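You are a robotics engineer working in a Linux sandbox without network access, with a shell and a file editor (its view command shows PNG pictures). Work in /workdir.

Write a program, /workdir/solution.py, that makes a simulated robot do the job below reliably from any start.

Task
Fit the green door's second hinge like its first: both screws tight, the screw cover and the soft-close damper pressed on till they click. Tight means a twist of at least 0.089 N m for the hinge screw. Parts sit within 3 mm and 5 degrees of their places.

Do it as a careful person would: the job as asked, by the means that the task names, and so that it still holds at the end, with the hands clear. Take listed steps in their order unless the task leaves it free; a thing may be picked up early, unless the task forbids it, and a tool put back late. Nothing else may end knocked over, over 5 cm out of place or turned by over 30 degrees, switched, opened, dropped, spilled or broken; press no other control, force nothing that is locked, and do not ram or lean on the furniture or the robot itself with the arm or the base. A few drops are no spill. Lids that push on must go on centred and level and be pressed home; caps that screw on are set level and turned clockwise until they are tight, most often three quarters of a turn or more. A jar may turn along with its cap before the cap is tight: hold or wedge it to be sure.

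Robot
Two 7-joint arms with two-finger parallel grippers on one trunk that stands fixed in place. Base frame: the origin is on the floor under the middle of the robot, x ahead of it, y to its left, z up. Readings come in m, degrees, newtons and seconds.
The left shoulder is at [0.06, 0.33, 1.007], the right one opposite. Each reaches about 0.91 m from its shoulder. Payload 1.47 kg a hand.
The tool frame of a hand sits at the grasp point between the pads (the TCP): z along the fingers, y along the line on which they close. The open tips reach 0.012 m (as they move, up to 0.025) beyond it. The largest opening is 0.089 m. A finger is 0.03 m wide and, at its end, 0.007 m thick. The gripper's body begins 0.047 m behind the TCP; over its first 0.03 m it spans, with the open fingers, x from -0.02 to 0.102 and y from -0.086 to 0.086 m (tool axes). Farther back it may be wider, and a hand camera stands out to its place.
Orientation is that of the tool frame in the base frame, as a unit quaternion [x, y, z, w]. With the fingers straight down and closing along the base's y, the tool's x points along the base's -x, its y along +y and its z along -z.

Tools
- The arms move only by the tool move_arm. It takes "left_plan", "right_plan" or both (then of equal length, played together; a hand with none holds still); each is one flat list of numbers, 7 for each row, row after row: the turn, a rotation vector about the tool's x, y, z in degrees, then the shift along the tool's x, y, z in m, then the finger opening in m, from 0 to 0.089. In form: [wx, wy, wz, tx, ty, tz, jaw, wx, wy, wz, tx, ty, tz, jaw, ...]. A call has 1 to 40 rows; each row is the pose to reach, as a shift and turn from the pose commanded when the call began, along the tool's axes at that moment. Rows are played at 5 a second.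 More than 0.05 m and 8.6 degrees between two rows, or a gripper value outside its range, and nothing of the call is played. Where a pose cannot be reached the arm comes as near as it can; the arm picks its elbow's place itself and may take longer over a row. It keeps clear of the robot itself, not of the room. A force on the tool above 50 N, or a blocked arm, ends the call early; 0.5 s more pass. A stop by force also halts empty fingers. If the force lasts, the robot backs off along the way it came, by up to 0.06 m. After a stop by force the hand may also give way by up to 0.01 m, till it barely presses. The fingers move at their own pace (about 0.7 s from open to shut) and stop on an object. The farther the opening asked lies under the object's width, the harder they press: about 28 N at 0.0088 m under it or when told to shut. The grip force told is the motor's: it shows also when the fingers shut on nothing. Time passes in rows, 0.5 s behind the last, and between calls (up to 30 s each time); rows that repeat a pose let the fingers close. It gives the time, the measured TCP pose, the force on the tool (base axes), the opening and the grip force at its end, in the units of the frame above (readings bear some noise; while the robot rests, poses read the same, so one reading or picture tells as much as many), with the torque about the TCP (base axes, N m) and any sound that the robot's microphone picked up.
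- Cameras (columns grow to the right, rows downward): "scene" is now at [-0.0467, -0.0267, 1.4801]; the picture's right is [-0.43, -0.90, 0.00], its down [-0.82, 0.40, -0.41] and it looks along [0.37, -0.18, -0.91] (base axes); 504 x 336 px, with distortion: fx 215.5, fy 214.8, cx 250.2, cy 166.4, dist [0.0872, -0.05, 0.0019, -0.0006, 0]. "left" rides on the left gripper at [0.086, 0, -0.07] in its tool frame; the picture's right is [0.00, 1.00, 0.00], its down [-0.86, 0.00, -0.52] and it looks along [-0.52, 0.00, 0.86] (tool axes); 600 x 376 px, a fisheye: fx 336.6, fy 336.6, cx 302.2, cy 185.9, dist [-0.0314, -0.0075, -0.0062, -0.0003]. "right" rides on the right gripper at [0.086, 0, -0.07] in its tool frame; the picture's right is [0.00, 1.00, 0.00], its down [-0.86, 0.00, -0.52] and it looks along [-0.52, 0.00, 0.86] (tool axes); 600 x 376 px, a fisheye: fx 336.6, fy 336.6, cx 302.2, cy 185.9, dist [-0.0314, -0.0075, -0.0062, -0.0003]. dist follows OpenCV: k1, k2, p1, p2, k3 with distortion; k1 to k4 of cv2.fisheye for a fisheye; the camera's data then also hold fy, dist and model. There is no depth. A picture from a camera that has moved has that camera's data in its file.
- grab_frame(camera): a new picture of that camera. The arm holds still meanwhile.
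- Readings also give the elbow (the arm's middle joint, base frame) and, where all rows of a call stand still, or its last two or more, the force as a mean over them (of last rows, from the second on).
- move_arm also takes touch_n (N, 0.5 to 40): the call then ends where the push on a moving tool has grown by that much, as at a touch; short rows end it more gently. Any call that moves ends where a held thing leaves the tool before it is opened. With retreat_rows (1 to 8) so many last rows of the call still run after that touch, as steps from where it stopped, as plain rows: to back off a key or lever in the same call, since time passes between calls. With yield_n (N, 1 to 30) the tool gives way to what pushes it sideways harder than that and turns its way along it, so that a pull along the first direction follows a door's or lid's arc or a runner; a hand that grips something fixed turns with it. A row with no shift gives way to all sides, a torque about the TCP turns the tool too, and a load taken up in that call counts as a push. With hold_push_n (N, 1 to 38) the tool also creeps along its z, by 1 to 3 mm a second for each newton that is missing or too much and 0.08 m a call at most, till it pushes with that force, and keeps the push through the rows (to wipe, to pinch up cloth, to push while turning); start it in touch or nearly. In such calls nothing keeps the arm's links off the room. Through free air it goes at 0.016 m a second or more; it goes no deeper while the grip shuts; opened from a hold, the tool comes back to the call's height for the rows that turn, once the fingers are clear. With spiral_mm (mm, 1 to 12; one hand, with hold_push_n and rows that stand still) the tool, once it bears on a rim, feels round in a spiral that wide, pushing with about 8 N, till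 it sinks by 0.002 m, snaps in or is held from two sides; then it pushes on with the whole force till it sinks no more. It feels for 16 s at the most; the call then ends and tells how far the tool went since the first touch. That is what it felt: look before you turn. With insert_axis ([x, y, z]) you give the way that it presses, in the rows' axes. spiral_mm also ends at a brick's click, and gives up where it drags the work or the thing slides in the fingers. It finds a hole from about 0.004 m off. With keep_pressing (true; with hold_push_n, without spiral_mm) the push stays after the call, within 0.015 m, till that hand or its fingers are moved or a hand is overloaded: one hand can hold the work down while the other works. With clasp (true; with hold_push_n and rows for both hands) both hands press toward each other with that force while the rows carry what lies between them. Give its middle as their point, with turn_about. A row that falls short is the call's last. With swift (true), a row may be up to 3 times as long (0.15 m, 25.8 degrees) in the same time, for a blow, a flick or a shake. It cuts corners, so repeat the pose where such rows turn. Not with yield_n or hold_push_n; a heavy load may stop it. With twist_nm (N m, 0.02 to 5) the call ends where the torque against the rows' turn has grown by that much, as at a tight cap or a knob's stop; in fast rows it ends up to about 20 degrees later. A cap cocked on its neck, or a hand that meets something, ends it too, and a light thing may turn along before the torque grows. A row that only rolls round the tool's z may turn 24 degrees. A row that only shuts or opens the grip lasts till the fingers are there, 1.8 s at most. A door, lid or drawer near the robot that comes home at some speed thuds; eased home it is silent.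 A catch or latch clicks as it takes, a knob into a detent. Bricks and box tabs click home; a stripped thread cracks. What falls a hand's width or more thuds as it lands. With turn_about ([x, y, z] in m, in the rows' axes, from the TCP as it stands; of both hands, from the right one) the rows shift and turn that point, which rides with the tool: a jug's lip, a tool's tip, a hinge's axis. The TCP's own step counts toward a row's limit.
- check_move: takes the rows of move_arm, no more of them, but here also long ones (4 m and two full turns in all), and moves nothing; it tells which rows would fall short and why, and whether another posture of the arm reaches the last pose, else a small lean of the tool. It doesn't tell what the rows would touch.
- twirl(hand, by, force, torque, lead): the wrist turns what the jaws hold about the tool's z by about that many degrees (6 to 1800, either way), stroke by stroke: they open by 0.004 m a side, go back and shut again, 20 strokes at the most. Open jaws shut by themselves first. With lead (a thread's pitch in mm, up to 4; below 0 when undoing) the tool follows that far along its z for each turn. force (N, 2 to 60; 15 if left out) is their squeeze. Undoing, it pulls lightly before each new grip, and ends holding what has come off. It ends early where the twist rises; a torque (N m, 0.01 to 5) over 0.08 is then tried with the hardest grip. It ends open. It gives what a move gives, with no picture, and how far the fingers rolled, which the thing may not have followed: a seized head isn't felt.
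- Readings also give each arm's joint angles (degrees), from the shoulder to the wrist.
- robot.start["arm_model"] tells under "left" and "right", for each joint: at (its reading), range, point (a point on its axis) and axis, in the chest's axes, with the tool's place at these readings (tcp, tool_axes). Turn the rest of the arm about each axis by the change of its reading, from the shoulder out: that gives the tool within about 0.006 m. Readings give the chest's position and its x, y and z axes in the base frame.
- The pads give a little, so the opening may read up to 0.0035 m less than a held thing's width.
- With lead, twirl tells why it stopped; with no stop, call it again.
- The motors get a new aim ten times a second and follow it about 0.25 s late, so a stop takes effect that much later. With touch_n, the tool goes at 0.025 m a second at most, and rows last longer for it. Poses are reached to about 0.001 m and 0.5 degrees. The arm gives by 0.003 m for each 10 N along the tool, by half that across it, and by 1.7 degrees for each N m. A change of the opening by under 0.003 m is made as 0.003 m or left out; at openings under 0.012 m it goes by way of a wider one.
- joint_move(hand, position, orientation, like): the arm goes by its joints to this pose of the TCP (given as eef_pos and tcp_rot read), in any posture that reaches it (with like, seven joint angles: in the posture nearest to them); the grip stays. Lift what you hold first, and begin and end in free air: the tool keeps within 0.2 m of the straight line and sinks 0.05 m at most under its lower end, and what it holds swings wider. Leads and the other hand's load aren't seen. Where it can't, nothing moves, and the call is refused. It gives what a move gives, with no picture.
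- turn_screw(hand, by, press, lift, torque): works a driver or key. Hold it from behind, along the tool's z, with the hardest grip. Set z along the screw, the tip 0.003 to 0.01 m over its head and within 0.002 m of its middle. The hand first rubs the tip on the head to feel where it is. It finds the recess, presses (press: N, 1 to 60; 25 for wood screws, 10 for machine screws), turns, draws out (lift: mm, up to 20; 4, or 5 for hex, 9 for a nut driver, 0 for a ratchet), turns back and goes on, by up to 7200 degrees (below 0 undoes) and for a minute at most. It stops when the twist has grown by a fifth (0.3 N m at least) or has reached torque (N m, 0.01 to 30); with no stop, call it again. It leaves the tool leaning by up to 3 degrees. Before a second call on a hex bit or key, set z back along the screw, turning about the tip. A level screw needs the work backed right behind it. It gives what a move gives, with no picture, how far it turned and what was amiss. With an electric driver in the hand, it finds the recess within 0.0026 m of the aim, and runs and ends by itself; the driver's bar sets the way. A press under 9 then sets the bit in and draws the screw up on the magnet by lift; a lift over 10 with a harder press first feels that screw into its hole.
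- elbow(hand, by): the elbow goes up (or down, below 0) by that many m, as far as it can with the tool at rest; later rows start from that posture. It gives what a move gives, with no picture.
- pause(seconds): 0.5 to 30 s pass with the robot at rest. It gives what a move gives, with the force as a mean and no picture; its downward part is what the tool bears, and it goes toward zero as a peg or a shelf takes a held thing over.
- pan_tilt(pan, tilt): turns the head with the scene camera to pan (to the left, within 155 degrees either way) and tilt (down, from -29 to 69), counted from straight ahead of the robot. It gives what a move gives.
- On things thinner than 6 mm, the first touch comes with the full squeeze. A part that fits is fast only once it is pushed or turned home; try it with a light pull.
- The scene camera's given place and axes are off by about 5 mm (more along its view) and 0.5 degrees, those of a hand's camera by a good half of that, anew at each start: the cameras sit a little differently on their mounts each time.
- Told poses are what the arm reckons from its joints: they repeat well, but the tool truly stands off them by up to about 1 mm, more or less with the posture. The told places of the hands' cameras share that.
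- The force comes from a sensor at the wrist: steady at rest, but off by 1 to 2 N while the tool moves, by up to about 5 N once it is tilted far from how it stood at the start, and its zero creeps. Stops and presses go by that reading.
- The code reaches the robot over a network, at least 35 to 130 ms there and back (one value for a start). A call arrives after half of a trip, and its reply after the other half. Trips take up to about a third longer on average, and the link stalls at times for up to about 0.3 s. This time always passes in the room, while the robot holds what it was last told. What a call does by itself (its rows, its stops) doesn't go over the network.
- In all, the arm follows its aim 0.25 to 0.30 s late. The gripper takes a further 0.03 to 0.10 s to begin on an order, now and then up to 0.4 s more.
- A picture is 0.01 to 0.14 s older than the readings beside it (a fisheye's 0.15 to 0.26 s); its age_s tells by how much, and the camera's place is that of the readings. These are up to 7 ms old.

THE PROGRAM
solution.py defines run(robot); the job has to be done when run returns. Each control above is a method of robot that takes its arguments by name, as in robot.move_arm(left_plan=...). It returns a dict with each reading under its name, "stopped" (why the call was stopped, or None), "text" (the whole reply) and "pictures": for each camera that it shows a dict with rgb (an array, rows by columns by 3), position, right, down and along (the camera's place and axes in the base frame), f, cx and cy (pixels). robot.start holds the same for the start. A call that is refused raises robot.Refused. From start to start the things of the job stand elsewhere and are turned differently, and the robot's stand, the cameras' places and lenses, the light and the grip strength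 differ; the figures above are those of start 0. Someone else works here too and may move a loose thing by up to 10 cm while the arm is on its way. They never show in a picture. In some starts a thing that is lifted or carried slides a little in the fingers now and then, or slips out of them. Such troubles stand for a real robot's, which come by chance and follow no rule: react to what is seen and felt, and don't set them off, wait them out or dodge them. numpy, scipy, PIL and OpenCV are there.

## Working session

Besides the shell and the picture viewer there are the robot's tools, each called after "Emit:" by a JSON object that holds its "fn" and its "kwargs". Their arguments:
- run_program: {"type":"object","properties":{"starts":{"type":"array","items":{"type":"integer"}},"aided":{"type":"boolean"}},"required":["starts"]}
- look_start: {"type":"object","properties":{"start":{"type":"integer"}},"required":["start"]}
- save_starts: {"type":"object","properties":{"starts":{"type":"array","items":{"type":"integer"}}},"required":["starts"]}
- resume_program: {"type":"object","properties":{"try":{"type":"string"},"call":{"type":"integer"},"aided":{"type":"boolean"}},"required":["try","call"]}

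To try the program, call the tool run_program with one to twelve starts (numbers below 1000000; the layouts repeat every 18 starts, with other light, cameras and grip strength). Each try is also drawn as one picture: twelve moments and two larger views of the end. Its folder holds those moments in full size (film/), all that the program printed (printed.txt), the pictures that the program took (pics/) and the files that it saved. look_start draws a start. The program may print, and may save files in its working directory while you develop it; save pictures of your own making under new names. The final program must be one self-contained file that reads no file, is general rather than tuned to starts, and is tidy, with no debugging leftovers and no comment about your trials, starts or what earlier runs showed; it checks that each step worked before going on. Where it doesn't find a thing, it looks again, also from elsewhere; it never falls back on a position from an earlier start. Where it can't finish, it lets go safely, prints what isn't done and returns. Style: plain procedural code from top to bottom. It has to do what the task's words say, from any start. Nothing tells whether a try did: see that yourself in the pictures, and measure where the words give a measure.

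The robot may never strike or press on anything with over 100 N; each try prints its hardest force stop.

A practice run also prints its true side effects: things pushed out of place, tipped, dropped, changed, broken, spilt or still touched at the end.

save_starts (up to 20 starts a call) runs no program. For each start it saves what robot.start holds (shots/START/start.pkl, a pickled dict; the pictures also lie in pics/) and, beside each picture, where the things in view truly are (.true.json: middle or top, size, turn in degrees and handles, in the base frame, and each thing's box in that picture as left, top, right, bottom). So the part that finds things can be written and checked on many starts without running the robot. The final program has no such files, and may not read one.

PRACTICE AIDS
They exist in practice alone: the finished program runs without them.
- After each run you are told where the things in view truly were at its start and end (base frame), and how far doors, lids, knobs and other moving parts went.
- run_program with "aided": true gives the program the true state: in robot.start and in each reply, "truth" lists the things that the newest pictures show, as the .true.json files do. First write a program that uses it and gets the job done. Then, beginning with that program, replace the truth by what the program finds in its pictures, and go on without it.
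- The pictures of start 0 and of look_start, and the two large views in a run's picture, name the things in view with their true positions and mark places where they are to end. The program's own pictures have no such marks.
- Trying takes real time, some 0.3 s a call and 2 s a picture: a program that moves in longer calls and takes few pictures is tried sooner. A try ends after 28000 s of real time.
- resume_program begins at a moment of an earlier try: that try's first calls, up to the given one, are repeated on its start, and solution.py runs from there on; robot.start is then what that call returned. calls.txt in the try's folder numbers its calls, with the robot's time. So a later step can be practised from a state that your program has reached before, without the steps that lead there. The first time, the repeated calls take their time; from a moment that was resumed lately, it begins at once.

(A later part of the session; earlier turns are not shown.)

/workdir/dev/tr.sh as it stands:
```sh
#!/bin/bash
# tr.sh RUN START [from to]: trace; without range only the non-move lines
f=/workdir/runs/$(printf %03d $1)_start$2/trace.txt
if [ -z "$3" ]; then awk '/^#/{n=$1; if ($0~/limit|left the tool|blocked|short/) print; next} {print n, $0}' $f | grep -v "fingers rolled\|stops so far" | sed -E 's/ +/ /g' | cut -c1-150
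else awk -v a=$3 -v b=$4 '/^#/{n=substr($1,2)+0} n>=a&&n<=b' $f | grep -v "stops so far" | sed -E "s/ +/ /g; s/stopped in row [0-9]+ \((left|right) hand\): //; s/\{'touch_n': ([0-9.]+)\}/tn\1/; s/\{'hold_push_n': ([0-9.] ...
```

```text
truly, at the start (base frame, m): loose cup hinge middle [0.298, 0.009, 0.752], turned 114.0 degrees; hinge screw middle [0.247, -0.176, 0.743], turned 164.0 degrees; hinge screw middle [0.373, -0.15, 0.743], turned 120.0 degrees; hinge screw cover middle [0.331, -0.138, 0.745], turned -79.0 degrees; soft-close damper middle [0.299, 0.165, 0.751], turned 159.0 degrees; electric cross screwdriver middle [0.544, -0.22, 0.899], turned -81.0 degrees; way bar (green end pushed in: it drives in; red: o middle [0.539, -0.221, 0.848], slid to 0.005 (shut -0.005, open 0.005); electric cross screwdriver shaft middle [0.545, -0.22, 0.795], turned to 0.0 degrees (shut 0.0, open 360.0); tool block middle [0.545, -0.22, 0.775], turned -81.0 degrees; handover label middle [0.433, 0.335, 0.8], turned -90.0 degrees; hinge leaflet middle [0.705, 0.034, 0.873], turned -91.0 degrees; label feeder middle [0.474, 0.335, 0.77], turned -90.0 degrees
truly, at the end (base frame, m): loose cup hinge middle [0.388, -0.055, 0.767], turned -90.0 degrees; hinge screw cover middle [0.424, -0.055, 0.769], turned -91.0 degrees; soft-close damper middle [0.38, -0.055, 0.785], turned -90.0 degrees; handover box middle [0.357, 0.61, 0.741], turned -90.0 degrees; handover box right outer wall middle [0.357, 0.497, 0.741], turned to -0.0 degrees (shut 90.0, open 0.0); handover box right back ear middle [0.437, 0.507, 0.741], turned to 0.0 degrees (shut 90.0, open 0.0); handover box back wall middle [0.438, 0.61, 0.741], turned to -0.0 degrees (shut 90.0, open 0.0); handover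 box right wall top middle [0.357, 0.464, 0.741], turned to -0.0 degrees (shut 90.0, open 0.0); handover box right front ear middle [0.278, 0.508, 0.741], turned to -0.0 degrees (shut 90.0, open 0.0); handover box front wall middle [0.276, 0.61, 0.741], turned to 0.0 degrees (shut 90.0, open 0.0); handover box right inner wall middle [0.357, 0.432, 0.741], turned to -0.0 degrees (shut 90.0, open 0.0); handover label middle [0.433, 0.335, 0.8], turned -90.0 degrees; handover box right lid wing middle [0.518, 0.516, 0.741], turned to 0.0 degrees (shut 90.0, open 0.0); handover box lid middle [0.518, 0.61, 0.741], turned to -0.0 degrees (shut 90.0, open 0.0); handover box left back ear middle [0.437, 0.712, 0.741], turned to 0.0 degrees (shut 90.0, open 0.0); handover box left outer wall middle [0.357, 0.723, 0.741], turned to -0.0 degrees (shut 90.0, open 0.0)
truly, parts that move: way bar (green end pushed in: it drives in; red: o slides from -5 (shut) to 5 (open) mm: 5 at the start, 5 to 5 on the way, 5 at the end; electric cross screwdriver shaft turns from 0 (shut) to 360 (open) degrees: 0 at the start, -2807.4 to 0 on the way, -2805.2 at the end; handover box right outer wall turns from 90 (shut) to 0 (open) degrees: -0 at the start, -0 to -0 on the way, -0 at the end; handover box back wall turns from 90 (shut) to 0 (open) degrees: -0 at the start, -0 to -0 on the way, -0 at the end; handover box right back ear turns from 90 (shut) to 0 (open) degrees: 0 at the start, 0 to 0 on the way, 0 at the end; handover box right wall top turns from 90 (shut) to 0 (open) degrees: -0 at the start, -0 to -0 on the way, -0 at the end; handover box front wall turns from 90 (shut) to 0 (open) degrees: 0 at the start, 0 to 0 on the way, 0 at the end; handover box right front ear turns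 from 90 (shut) to 0 (open) degrees: -0 at the start, -0 to -0 on the way, -0 at the end
Done: the hinge is fitted.
== end at call 300 t 630.3

start 79: the program ran to its end; ended at 959 s after 373 calls; force stops 0; side effects: none; picture: runs/052_start79/film.png
truly, at the start (base frame, m): loose cup hinge middle [0.347, -0.121, 0.752], turned 171.0 degrees; hinge screw middle [0.293, -0.227, 0.743], turned -138.0 degrees; hinge screw middle [0.235, -0.194, 0.743], turned 170.0 degrees; hinge screw cover middle [0.312, -0.026, 0.745], turned 7.0 degrees; soft-close damper middle [0.306, 0.21, 0.751], turned -168.0 degrees; electric cross screwdriver middle [0.536, -0.245, 0.899], turned -100.0 degrees; way bar (green end pushed in: it drives in; red: o middle [0.531, -0.244, 0.848], slid to 0.005 (shut -0.005, open 0.005); electric cross screwdriver shaft middle [0.537, -0.245, 0.795], turned to 0.0 degrees (shut 0.0, open 360.0); tool block middle [0.537, -0.245, 0.775], turned -100.0 degrees; hinge leaflet middle [0.71, -0.012, 0.873], turned -89.0 degrees; handover label middle [0.433, 0.335, 0.8], turned -90.0 degrees; label feeder middle [0.474, 0.335, 0.77], turned -90.0 degrees; manifold leaflet middle [0.936, -0.355, 0.873], turned 90.0 degrees
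truly, at the end (base frame, m): loose cup hinge middle [0.388, -0.055, 0.767], turned -90.0 degrees; hinge screw cover middle [0.424, -0.055, 0.769], turned -90.0 degrees; soft-close damper middle [0.38, -0.055, 0.785], turned -90.0 degrees; handover box middle [0.357, 0.61, 0.741], turned -90.0 degrees; handover box right outer wall middle [0.357, 0.497, 0.741], turned to -0.0 degrees (shut 90.0, open 0.0); handover box right back ear middle [0.437, 0.507, 0.741], turned to 0.0 degrees (shut 90.0, open 0.0); handover box back wall middle [0.438, 0.61, 0.741], turned to -0.0 degrees (shut 90.0, open 0.0); handover box right wall top middle [0.357, 0.464, 0.741], turned to -0.0 degrees (shut 90.0, open 0.0); handover box right front ear middle [0.278, 0.508, 0.741], turned to -0.0 degrees (shut 90.0, open 0.0); handover box front wall middle [0.276, 0.61, 0.741], turned to 0.0 degrees (shut 90.0, open 0.0); handover box right inner wall middle [0.357, 0.432, 0.741], turned to -0.0 degrees (shut 90.0, open 0.0); handover label middle [0.433, 0.335, 0.8], turned -90.0 degrees; handover box right lid wing middle [0.518, 0.516, 0.741], turned to 0.0 degrees (shut 90.0, open 0.0); handover box lid middle [0.518, 0.61, 0.741], turned to -0.0 degrees (shut 90.0, open 0.0); handover box left back ear middle [0.437, 0.712, 0.741], turned to 0.0 degrees (shut 90.0, open 0.0); handover box left outer wall middle [0.357, 0.723, 0.741], turned to -0.0 degrees (shut 90.0, open 0.0)
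truly, parts that move: way bar (green end pushed in: it drives in; red: o slides from -5 (shut) to 5 (open) mm: 5 at the start, 5 to 5 on the way, 5 at the end; electric cross screwdriver shaft turns from 0 (shut) to 360 (open) degrees: 0 at the start, -6718.6 to 0 on the way, -6718.6 at the end; handover box right outer wall turns from 90 (shut) to 0 (open) degrees: -0 at the start, -0 to -0 on the way, -0 at the end; handover box back wall turns from 90 (shut) to 0 (open) degrees: -0 at the start, -0 to -0 on the way, -0 at the end; handover box right back ear turns from 90 (shut) to 0 (open) degrees: 0 at the start, 0 to 0 on the way, 0 at the end; handover box right wall top turns from 90 (shut) to 0 (open) degrees: -0 at the start, -0 to -0 on the way, -0 at the end; handover box front wall turns from 90 (shut) to 0 (open) degrees: 0 at the start, 0 to 0 on the way, 0 at the end; handover box right front ear turns from 90 (shut) to 0 (open) degrees: -0 at the start, -0 to -0 on the way, -0 at the end
start the first screw: the first screw has slipped in the left hand
press the damper on: the damper has slipped in the left hand
Done: the hinge is fitted.
== end at call 373 t 958.5

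start 80: the program ran to its end; ended at 2330 s after 1072 calls; force stops 0; side effects: none; picture: runs/052_start80/film.png
truly, at the start (base frame, m): loose cup hinge middle [0.314, -0.354, 0.752], turned 172.0 degrees; hinge screw middle [0.33, -0.124, 0.743], turned 151.0 degrees; hinge screw middle [0.355, -0.052, 0.743], turned -152.0 degrees; hinge screw cover middle [0.392, -0.206, 0.745], turned -37.0 degrees; soft-close damper middle [0.361, 0.066, 0.751], turned -172.0 degrees; electric cross screwdriver middle [0.495, -0.331, 0.899], turned -113.0 degrees; way bar (green end pushed in: it drives in; red: o middle [0.49, -0.33, 0.848], slid to 0.005 (shut -0.005, open 0.005); electric cross screwdriver shaft middle [0.495, -0.332, 0.795], turned to 0.0 degrees (shut 0.0, open 360.0); handover label middle [0.483, 0.235, 0.8], turned -90.0 degrees; tool block middle [0.496, -0.332, 0.775], turned -113.0 degrees; label feeder middle [0.524, 0.235, 0.77], turned -90.0 degrees; hinge leaflet middle [0.759, -0.115, 0.873], turned -90.0 degrees; handover box right inner wall middle [0.407, 0.332, 0.741], turned to -0.0 degrees (shut 90.0, open 0.0); handover box right wall top middle [0.407, 0.364, 0.741], turned to -0.0 degrees (shut 90.0, open 0.0)
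truly, at the end (base frame, m): loose cup hinge middle [0.438, -0.155, 0.767], turned -90.0 degrees; hinge screw middle [0.474, -0.178, 0.767], turned 103.0 degrees; hinge screw middle [0.474, -0.133, 0.767], turned 100.0 degrees; hinge screw cover middle [0.392, -0.206, 0.745], turned -37.0 degrees; soft-close damper middle [0.361, 0.066, 0.751], turned -172.0 degrees; electric cross screwdriver middle [0.495, -0.331, 0.899], turned -113.0 degrees; handover box middle [0.407, 0.51, 0.741], turned -90.0 degrees; handover box left outer wall middle [0.407, 0.623, 0.741], turned to -0.0 degrees (shut 90.0, open 0.0); handover box front wall middle [0.326, 0.51, 0.741], turned to 0.0 degrees (shut 90.0, open 0.0); handover box left front ear middle [0.328, 0.612, 0.741], turned to -0.0 degrees (shut 90.0, open 0.0); way bar (green end pushed in: it drives in; red: o middle [0.49, -0.33, 0.848], slid to 0.005 (shut -0.005, open 0.005); handover box left wall top middle [0.407, 0.656, 0.741], turned to -0.0 degrees (shut 90.0, open 0.0); handover box left back ear middle [0.487, 0.612, 0.741], turned to 0.0 degrees (shut 90.0, open 0.0); handover box back wall middle [0.488, 0.51, 0.741], turned to -0.0 degrees (shut 90.0, open 0.0); handover box left inner wall middle [0.407, 0.688, 0.741], turned to -0.0 degrees (shut 90.0, open 0.0); handover box right front ear middle [0.328, 0.408, 0.741], turned to -0.0 degrees (shut 90.0, open 0.0)
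truly, parts that move: way bar (green end pushed in: it drives in; red: o slides from -5 (shut) to 5 (open) mm: 5 at the start, 5 to 5 on the way, 5 at the end; electric cross screwdriver shaft turns from 0 (shut) to 360 (open) degrees: 0 at the start, 0 to 0 on the way, 0 at the end; handover box right inner wall turns from 90 (shut) to 0 (open) degrees: -0 at the start, -0 to -0 on the way, -0 at the end; handover box right wall top turns from 90 (shut) to 0 (open) degrees: -0 at the start, -0 to -0 on the way, -0 at the end; handover box left outer wall turns from 90 (shut) to 0 (open) degrees: -0 at the start, -0 to -0 on the way, -0 at the end; handover box front wall turns from 90 (shut) to 0 (open) degrees: 0 at the start, 0 to 0 on the way, 0 at the end; handover box left front ear turns from 90 (shut) to 0 (open) degrees: -0 at the start, -0 to -0 on the way, -0 at the end; handover box left wall top turns from 90 (shut) to 0 (open) degrees: -0 at the start, -0 to -0 on the way, -0 at the end
start the first screw: the first screw has slipped in the left hand
start the first screw: the fingers did not get the first screw
start the second screw: the second screw has slipped in the right hand
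start the second screw: there is no room to get at the second screw
start the second screw: there is no room to get at the second screw
start the second screw: the second screw has slipped in the right hand
start the second screw: not to be seen: second screw
start the second screw: the second screw has slipped in the right hand
start the second screw: not to be seen: second screw
start the second screw: not to be seen: second screw
start the second screw: the second screw has slipped in the right hand
start the second screw: the second screw has slipped in the right hand
start the second screw: there is no room to get at the second screw
start the second screw: there is no room to get at the second screw
start the second screw: there is no room to get at the second screw
Not done: start the second screw; tighten the first screw; tighten the second screw; put the driver back; press the cover on; press the damper on; look the hinge over
== end at call 1072 t 2330.4

start 81: the program ran to its end; ended at 699 s after 344 calls; force stops 0; side effects: none; picture: runs/052_start81/film.png
truly, at the start (base frame, m): loose cup hinge middle [0.359, -0.069, 0.752], turned -92.0 degrees; hinge screw middle [0.381, 0.021, 0.743], turned 129.0 degrees; hinge screw middle [0.403, -0.179, 0.743], turned -163.0 degrees; hinge screw cover middle [0.42, 0.225, 0.745], turned 74.0 degrees; soft-close damper middle [0.348, -0.263, 0.751], turned -39.0 degrees; electric cross screwdriver middle [0.493, -0.276, 0.899], turned -91.0 degrees; way bar (green end pushed in: it drives in; red: o middle [0.488, -0.276, 0.848], slid to 0.005 (shut -0.005, open 0.005); electric cross screwdriver shaft middle [0.494, -0.276, 0.795], turned to 0.0 degrees (shut 0.0, open 360.0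); tool block middle [0.494, -0.276, 0.775], turned -91.0 degrees; handover label middle [0.483, 0.285, 0.8], turned -90.0 degrees; label feeder middle [0.524, 0.285, 0.77], turned -90.0 degrees; handover box right inner wall middle [0.407, 0.382, 0.741], turned to -0.0 degrees (shut 90.0, open 0.0); hinge leaflet middle [0.759, -0.065, 0.873], turned -90.0 degrees
truly, at the end (base frame, m): loose cup hinge middle [0.438, -0.105, 0.767], turned -91.0 degrees; hinge screw cover middle [0.474, -0.106, 0.77], turned -90.0 degrees; soft-close damper middle [0.43, -0.105, 0.785], turned -91.0 degrees; handover box middle [0.407, 0.56, 0.741], turned -90.0 degrees; handover box front wall middle [0.326, 0.56, 0.741], turned to 0.0 degrees (shut 90.0, open 0.0); handover box back wall middle [0.488, 0.56, 0.741], turned to -0.0 degrees (shut 90.0, open 0.0); handover box right outer wall middle [0.407, 0.447, 0.741], turned to -0.0 degrees (shut 90.0, open 0.0); handover box right front ear middle [0.328, 0.458, 0.741], turned to -0.0 degrees (shut 90.0, open 0.0); handover box left front ear middle [0.328, 0.662, 0.741], turned to -0.0 degrees (shut 90.0, open 0.0); handover box left outer wall middle [0.407, 0.673, 0.741], turned to -0.0 degrees (shut 90.0, open 0.0); electric cross screwdriver middle [0.49, -0.278, 0.899], turned -92.0 degrees; handover box right back ear middle [0.487, 0.457, 0.741], turned to 0.0 degrees (shut 90.0, open 0.0); handover box right wall top middle [0.407, 0.414, 0.741], turned to -0.0 degrees (shut 90.0, open 0.0); handover box left back ear middle [0.487, 0.662, 0.741], turned to 0.0 degrees (shut 90.0, open 0.0); handover box left wall top middle [0.407, 0.706, 0.741], turned to -0.0 degrees (shut 90.0, open 0.0); handover box right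 inner wall middle [0.407, 0.382, 0.741], turned to -0.0 degrees (shut 90.0, open 0.0)
truly, parts that move: way bar (green end pushed in: it drives in; red: o slides from -5 (shut) to 5 (open) mm: 5 at the start, 5 to 5 on the way, 5 at the end; electric cross screwdriver shaft turns from 0 (shut) to 360 (open) degrees: 0 at the start, -2854.6 to 0 on the way, -2852.4 at the end; handover box right inner wall turns from 90 (shut) to 0 (open) degrees: -0 at the start, -0 to -0 on the way, -0 at the end; handover box front wall turns from 90 (shut) to 0 (open) degrees: 0 at the start, 0 to 0 on the way, 0 at the end; handover box back wall turns from 90 (shut) to 0 (open) degrees: -0 at the start, -0 to -0 on the way, -0 at the end; handover box left front ear turns from 90 (shut) to 0 (open) degrees: -0 at the start, -0 to -0 on the way, -0 at the end; handover box right front ear turns from 90 (shut) to 0 (open) degrees: -0 at the start, -0 to -0 on the way, -0 at the end; handover box left outer wall turns from 90 (shut) to 0 (open) degrees: -0 at the start, -0 to -0 on the way, -0 at the end
start the first screw: the first screw has slipped in the left hand
press the damper on: the damper has slipped in the right hand
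Done: the hinge is fitted.
== end at call 344 t 699.3
```

```bash
cd /workdir && cp dev/solution_049.py solution.py && cp -r src dev/src_052 && python3 dev/st.py 52 | cut -c1-430; grep -h "^offsets" runs/052_start*/trace.txt | sed -E 's/ +/ /g; s/array//g'
```

```text
50 |0 |1 !the second screw has slipped in the right hand! |1 |2 !the hinge has slipped in the left hand! |2 held(hinge 0.61 3.4) pk1(1.7) |3 pk1(0.3) pull4.9 |4 offered(0.4 0.40) !the fingers did not get the second screw! !the second screw has slipped in the left hand! |4 offered(0.34 0.34) !the fingers did not get the second screw! |4 pk1(-0.0) pull5.1 |5 held(driver 0.82 2.1) tip3.2 |6 tip3.0 |7 pk1(-0.4) |8 SPIRAL4.9 rest2.
67 |0 |1 !the first screw has slipped in the left hand! |1 |2 pk1(0.8) |3 !the first screw has slipped in the left hand! |3 held(first 0.66 3.5) pk1(0.7) pull5.1 |4 !the second screw has slipped in the left hand! |4 !the second screw has slipped in the right hand! !not to be seen: second screw! |4 !the second screw has slipped in the left hand! |4 !the second screw has slipped in the right hand! |4 pk1(0.0) pull5.3 |5 tip1.8 |
72 |0 |1 !the second screw has slipped in the left hand! |1 |2 held(hinge 0.61 3.2) pk1(-0.2) |3 pk1(0.5) pull5.6 |4 pk1(0.8) pull5.7 |5 tip2.2 |6 tip2.0 |7 pk1(-0.9) |8 SPIRAL4.4 rest1.6 snap |9 SPIRAL2.9 snap rest1.6 |10 Done: th ex 8
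73 |0 |1 |2 pk1(0.9) |3 !the first screw has slipped in the left hand! |3 pk4(1.0) pull5.0 |4 !the second screw has slipped in the left hand! |4 pk1(1.2) pull5.3 |5 held(driver 0.82 2.8) tip3.2 |6 tip2.8 |7 pk1(-0.1) |8 !the cover has slipped in the right hand! |8 SPIRAL4.2 rest1.7 snap |9 rest2.6 snap |10 Done: th ex 9
74 |0 |1 |2 pk1(0.5) |3 held(first 0.69 3.5) pk1(0.4) pull5.4 |4 held(second 0.68 3.5) pk1(0.6) pull5.6 |5 tip3.2 |6 tip3.4 |7 pk2(1.0) |8 SPIRAL5.0 snap rest1.0 |9 rest2.4 snap |10 Done: th ex 9
76 |0 |1 |2 pk1(0.7) |3 !the first screw has slipped in the left hand! |3 pk1(0.6) pull6.1 |4 held(second 0.69 4.0) pk1(0.5) pull5.3 |5 tip2.9 |6 tip2.5 |7 pk1(-0.8) |8 SPIRAL4.7 rest2.2 snap |9 SPIRAL7.4 rest2.9 snap |10 Done: th ex 8
78 |0 |1 |2 pk1(0.6) |3 pk1(0.3) pull5.2 |4 pk1(0.5) pull5.5 |5 tip3.0 |6 tip3.6 |7 pk1(0.4) |8 SPIRAL4.1 rest1.5 snap |9 rest2.4 snap |10 Done: th ex 8
79 |0 |1 |2 pk1(0.3) |3 !the first screw has slipped in the left hand! |3 pk1(0.4) pull5.5 |4 pk1(0.4) pull6.6 |5 tip3.8 |6 held(driver 0.71 2.8) tip6.3 tip5.3 tip8.7 held(driver 0.67 2.0) tip6.7 tip6.1 held(driver 0.81 1.9) tip3.6 |7 pk2(1.5) |8 rest2.6 snap |9 !the damper has slipped in the left hand! |9 rest2.5 snap |10 Done: th ex 8
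80 |0 |1 |2 pk1(0.8) |3 !the first screw has slipped in the left hand! |3 held(first 0.74 2.2) !the fingers did not get the first screw! |3 pk1(0.7) pull5.5 |4 held(second 0.70 2.4) pk1(0.5) !the second screw has slipped in the right hand! |4 !there is no room to get at the second screw! |4 !there is no room to get at the second screw! |4 !the second screw has slipped in the right hand! !not to be seen: second screw! |4 !the s
81 |0 |1 |2 pk1(0.5) |3 !the first screw has slipped in the left hand! |3 pk1(0.5) pull5.0 |4 pk1(0.9) pull5.4 |5 tip2.9 |6 tip3.0 |7 pk1(0.8) |8 rest2.3 snap |9 !the damper has slipped in the right hand! |9 rest2.3 snap |10 Done: th ex 9
offsets {'left': ([-0.0007, -0.0006, -0. ]), 'right': ([0.0007, 0.0006, 0. ])}
offsets {'left': ([-0.0018, -0.0003, -0.0008]), 'right': ([0.0018, 0.0003, 0.0008])}
offsets {'left': ([0.0001, 0.0003, 0.0009]), 'right': ([-0.0001, -0.0003, -0.0009])}
offsets {'left': ([-0.0007, -0.0002, -0. ]), 'right': ([0.0007, 0.0002, 0. ])}
offsets {'left': ([-0.0001, -0.0001, 0.0003]), 'right': ([ 0.0001, 0.0001, -0.0003])}
offsets {'left': ([ 0.0002, -0.0004, 0.0005]), 'right': ([-0.0002, 0.0004, -0.0005])}
offsets {'left': ([0.0001, 0.0005, 0.0007]), 'right': ([-0.0001, -0.0005, -0.0007])}
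offsets {'left': ([-0.0004, -0.0002, -0.0009]), 'right': ([0.0004, 0.0002, 0.0009])}
offsets {'left': ([ 0.0002, 0.0004, -0.0007]), 'right': ([-0.0002, -0.0004, 0.0007])}
offsets {'left': ([-0.0011, -0.0001, 0.0001]), 'right': ([ 0.0011, 0.0001, -0.0001])}
```

```bash
cd /workdir && dev/tr.sh 52 80 | grep -v " way " | awk '/step 4/,0' | sed -E 's/([0-9]\.[0-9]{2})[0-9]+(e-[0-9]+)?/\1/g' | cut -c1-135 | head -60
```

```text
#213 == step 4 start the second screw at call 213
#218 second screw seen 0.6 [532.73 -99.46 766.55 99.12 12.5 0. ]
#220 second screw seen 0.58 [533.76 -99.53 766.55 98.74 12.5 0. ]
#228 slid? 0.36 0.7 [-0.74 0.34 2.44 -0.02 0.16 0. ]
#228 held second screw 0.7 [-0.74 0.34 2.44 -0.02 0.16 0. ]
#232 offered 0.5 [ 1.57 0.07 -1.43 -0.02 -0.02 0. ]
#244 held second screw 0.64 [-0.05 0.02 -0.09 0.01 -0.05 -0. ]
#244 fixed hinge 0.57 [-0.27 -0.52 -0.05 0.28 -0.02 0. ]
#246 flange -0.00
#249 peck 0 0 0.5 [-0.5 0.69 0.33 -0.07 0.09 0.02]
#252 start the second screw: the second screw has slipped in the right hand
#272 found damper 0.64 0.24 0.23 0.23 [359.66 72.56 740.39 -82.24 -0.16 -0.55]
#272 found cover 0.65 0.13 0.13 0.2 [ 391.2 -206.65 740.34 52.8 0.28 0.09]
#272 found second screw 0.38 0.21 0.27 [ 473.07 -131.56 774.25 -60.24 89.98 -60.27]
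#306 found second screw 0.36 0.24 0.24 [ 473.19 -132.24 774.26 161.32 89.89 161.29]
#340 found second screw 0.33 0.17 0.4 [ 477.19 -181.81 766.55 78.08 12.5 0. ]
#340 == step 4 start the second screw at call 340
#340 start the second screw: there is no room to get at the second screw
#359 found damper 0.62 0.23 0.21 0.23 [359.56 72.79 740.42 -82.49 -0.23 -0.61]
#359 found cover 0.62 0.13 0.12 0.19 [ 390.99 -206.42 740.32 52.76 0.22 0.07]
#359 found second screw 0.28 0.36 0.21 0.0 [ 472.11 -132.88 774.26 89.39 89.9 89.36]
#393 found second screw 0.38 0.38 0.25 0.38 [ 472.76 -181.81 766.55 -162.27 12.5 0. ]
#393 == step 4 start the second screw at call 393
#393 start the second screw: there is no room to get at the second screw
#412 found damper 0.6 0.23 0.22 0.22 [359.45 72.73 740.42 -82.36 -0.21 -0.63]
#412 found cover 0.67 0.12 0.17 0.18 [ 390.77 -206.41 740.54 52.79 0.3 0. ]
#412 found second screw 0.29 0.41 0.2 0.17 [ 472.44 -132.53 774.25 82.07 89.94 82.04]
#447 found second screw 0.38 0.38 0.25 0.23 [ 473.41 -133.02 774.26 114.83 89.89 114.8 ]
#447 == step 4 start the second screw at call 447
#452 offered 0.63 [ 0. -0.04 -2.51 0.16 0.01 -0. ]
#456 t997 r p[ 473.1 -130.3 808.1] f100 tilt0.3 F[-0.4 0.3 0. ] T[-0.03 -0.05 0. ] jaw0.0 g23 q[ 36 13 -10 130 4 37 -77] e[ 16 -27 128]
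#456 start the second screw: the second screw has slipped in the right hand
#476 found damper 0.6 0.22 0.22 0.21 [359.33 72.69 740.44 -82.51 -0.23 -0.68]
#476 found cover 0.65 0.12 0.18 0.18 [ 390.85 -206.58 740.32 52.89 0.36 0. ]
#476 found second screw 0.4 0.21 0.35 [ 472.39 -132.08 774.25 43.62 89.98 43.59]
#511 found second screw 0.37 0.19 0.21 [ 472.77 -132.71 774.26 123.28 89.89 123.25]
#545 found second screw 0.34 0.16 0.21 [ 473.1 -133.03 774.26 96.46 89.89 96.43]
#545 start the second screw: not to be seen: second screw
#564 found damper 0.63 0.23 0.23 0.22 [359.77 72.95 740.46 -82.48 -0.26 -0.79]
#564 found cover 0.64 0.14 0.12 0.18 [ 391.04 -206.52 740.33 52.78 0.39 0.04]
#564 found second screw 0.37 0.2 0.18 [ 473.84 -133.12 774.25 69.84 89.95 69.81]
#599 found second screw 0.38 0.29 0.27 [ 473.7 -133.28 774.26 129.93 89.92 129.9 ]
#599 == step 4 start the second screw at call 599
#604 offered 0.54 [-0. -0.16 -2.5 0.06 0. -0. ]
#608 t1317 r p[ 473.2 -130.2 808.1] f100 tilt0.4 F[-0.6 0.6 -0.1] T[-0.08 -0.09 0. ] jaw0.0 g23 q[ 40 13 -14 130 4 37 -77] e[ 16 -27 12
#608 start the second screw: the second screw has slipped in the right hand
#628 found damper 0.61 0.25 0.22 0.24 [359.51 72.47 740.49 -82.47 -0.33 -0.85]
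#628 found cover 0.66 0.14 0.19 0.19 [ 390.86 -206.43 740.38 52.71 0.37 0.04]
#628 found second screw 0.42 0.21 0.42 [ 472.28 -132.92 774.26 70.71 89.92 70.68]
#662 found second screw 0.38 0.28 0.37 [ 473.16 -133.16 774.26 101.56 89.87 101.53]
#696 found second screw 0.37 0.19 0.15 [ 472.74 -133.12 774.26 64.97 89.88 64.94]
#696 start the second screw: not to be seen: second screw
#715 found damper 0.61 0.23 0.24 0.23 [359.41 72.44 740.53 -82.54 -0.39 -0.95]
#715 found cover 0.63 0.14 0.13 0.19 [ 391.17 -206.43 740.43 52.88 0.45 0.2 ]
#715 found second screw 0.41 0.18 0.28 [ 471.42 -133.05 774.26 119.5 89.9 119.47]
#749 found second screw 0.35 0.22 0.28 [ 473.65 -133.24 774.25 -161.77 89.96 -161.8 ]
#783 found second screw 0.34 0.16 0.28 [ 473.71 -133.38 774.25 22.55 89.98 22.52]
#783 start the second screw: not to be seen: second screw
#802 found damper 0.57 0.23 0.24 0.21 [359.67 72.36 740.55 -83.26 -0.47 -0.96]
#802 found cover 0.61 0.14 0.14 0.2 [ 391.34 -206.72 740.41 52.9 0.42 0.18]
```

```bash
cd /workdir && wc -l src/*.py && md5sum solution.py dev/solution_049.py
```

```text
   32 src/00_head.py
  145 src/10_geom.py
  156 src/20_fit.py
   92 src/25_models.py
  202 src/30_search.py
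  112 src/40_motion.py
  303 src/50_world.py
  354 src/60_pick.py
  333 src/70_steps.py
   73 src/90_run.py
 1802 total
5d46a93a170bf78072218a4f7f7a86ba  solution.py
5d46a93a170bf78072218a4f7f7a86ba  dev/solution_049.py
```

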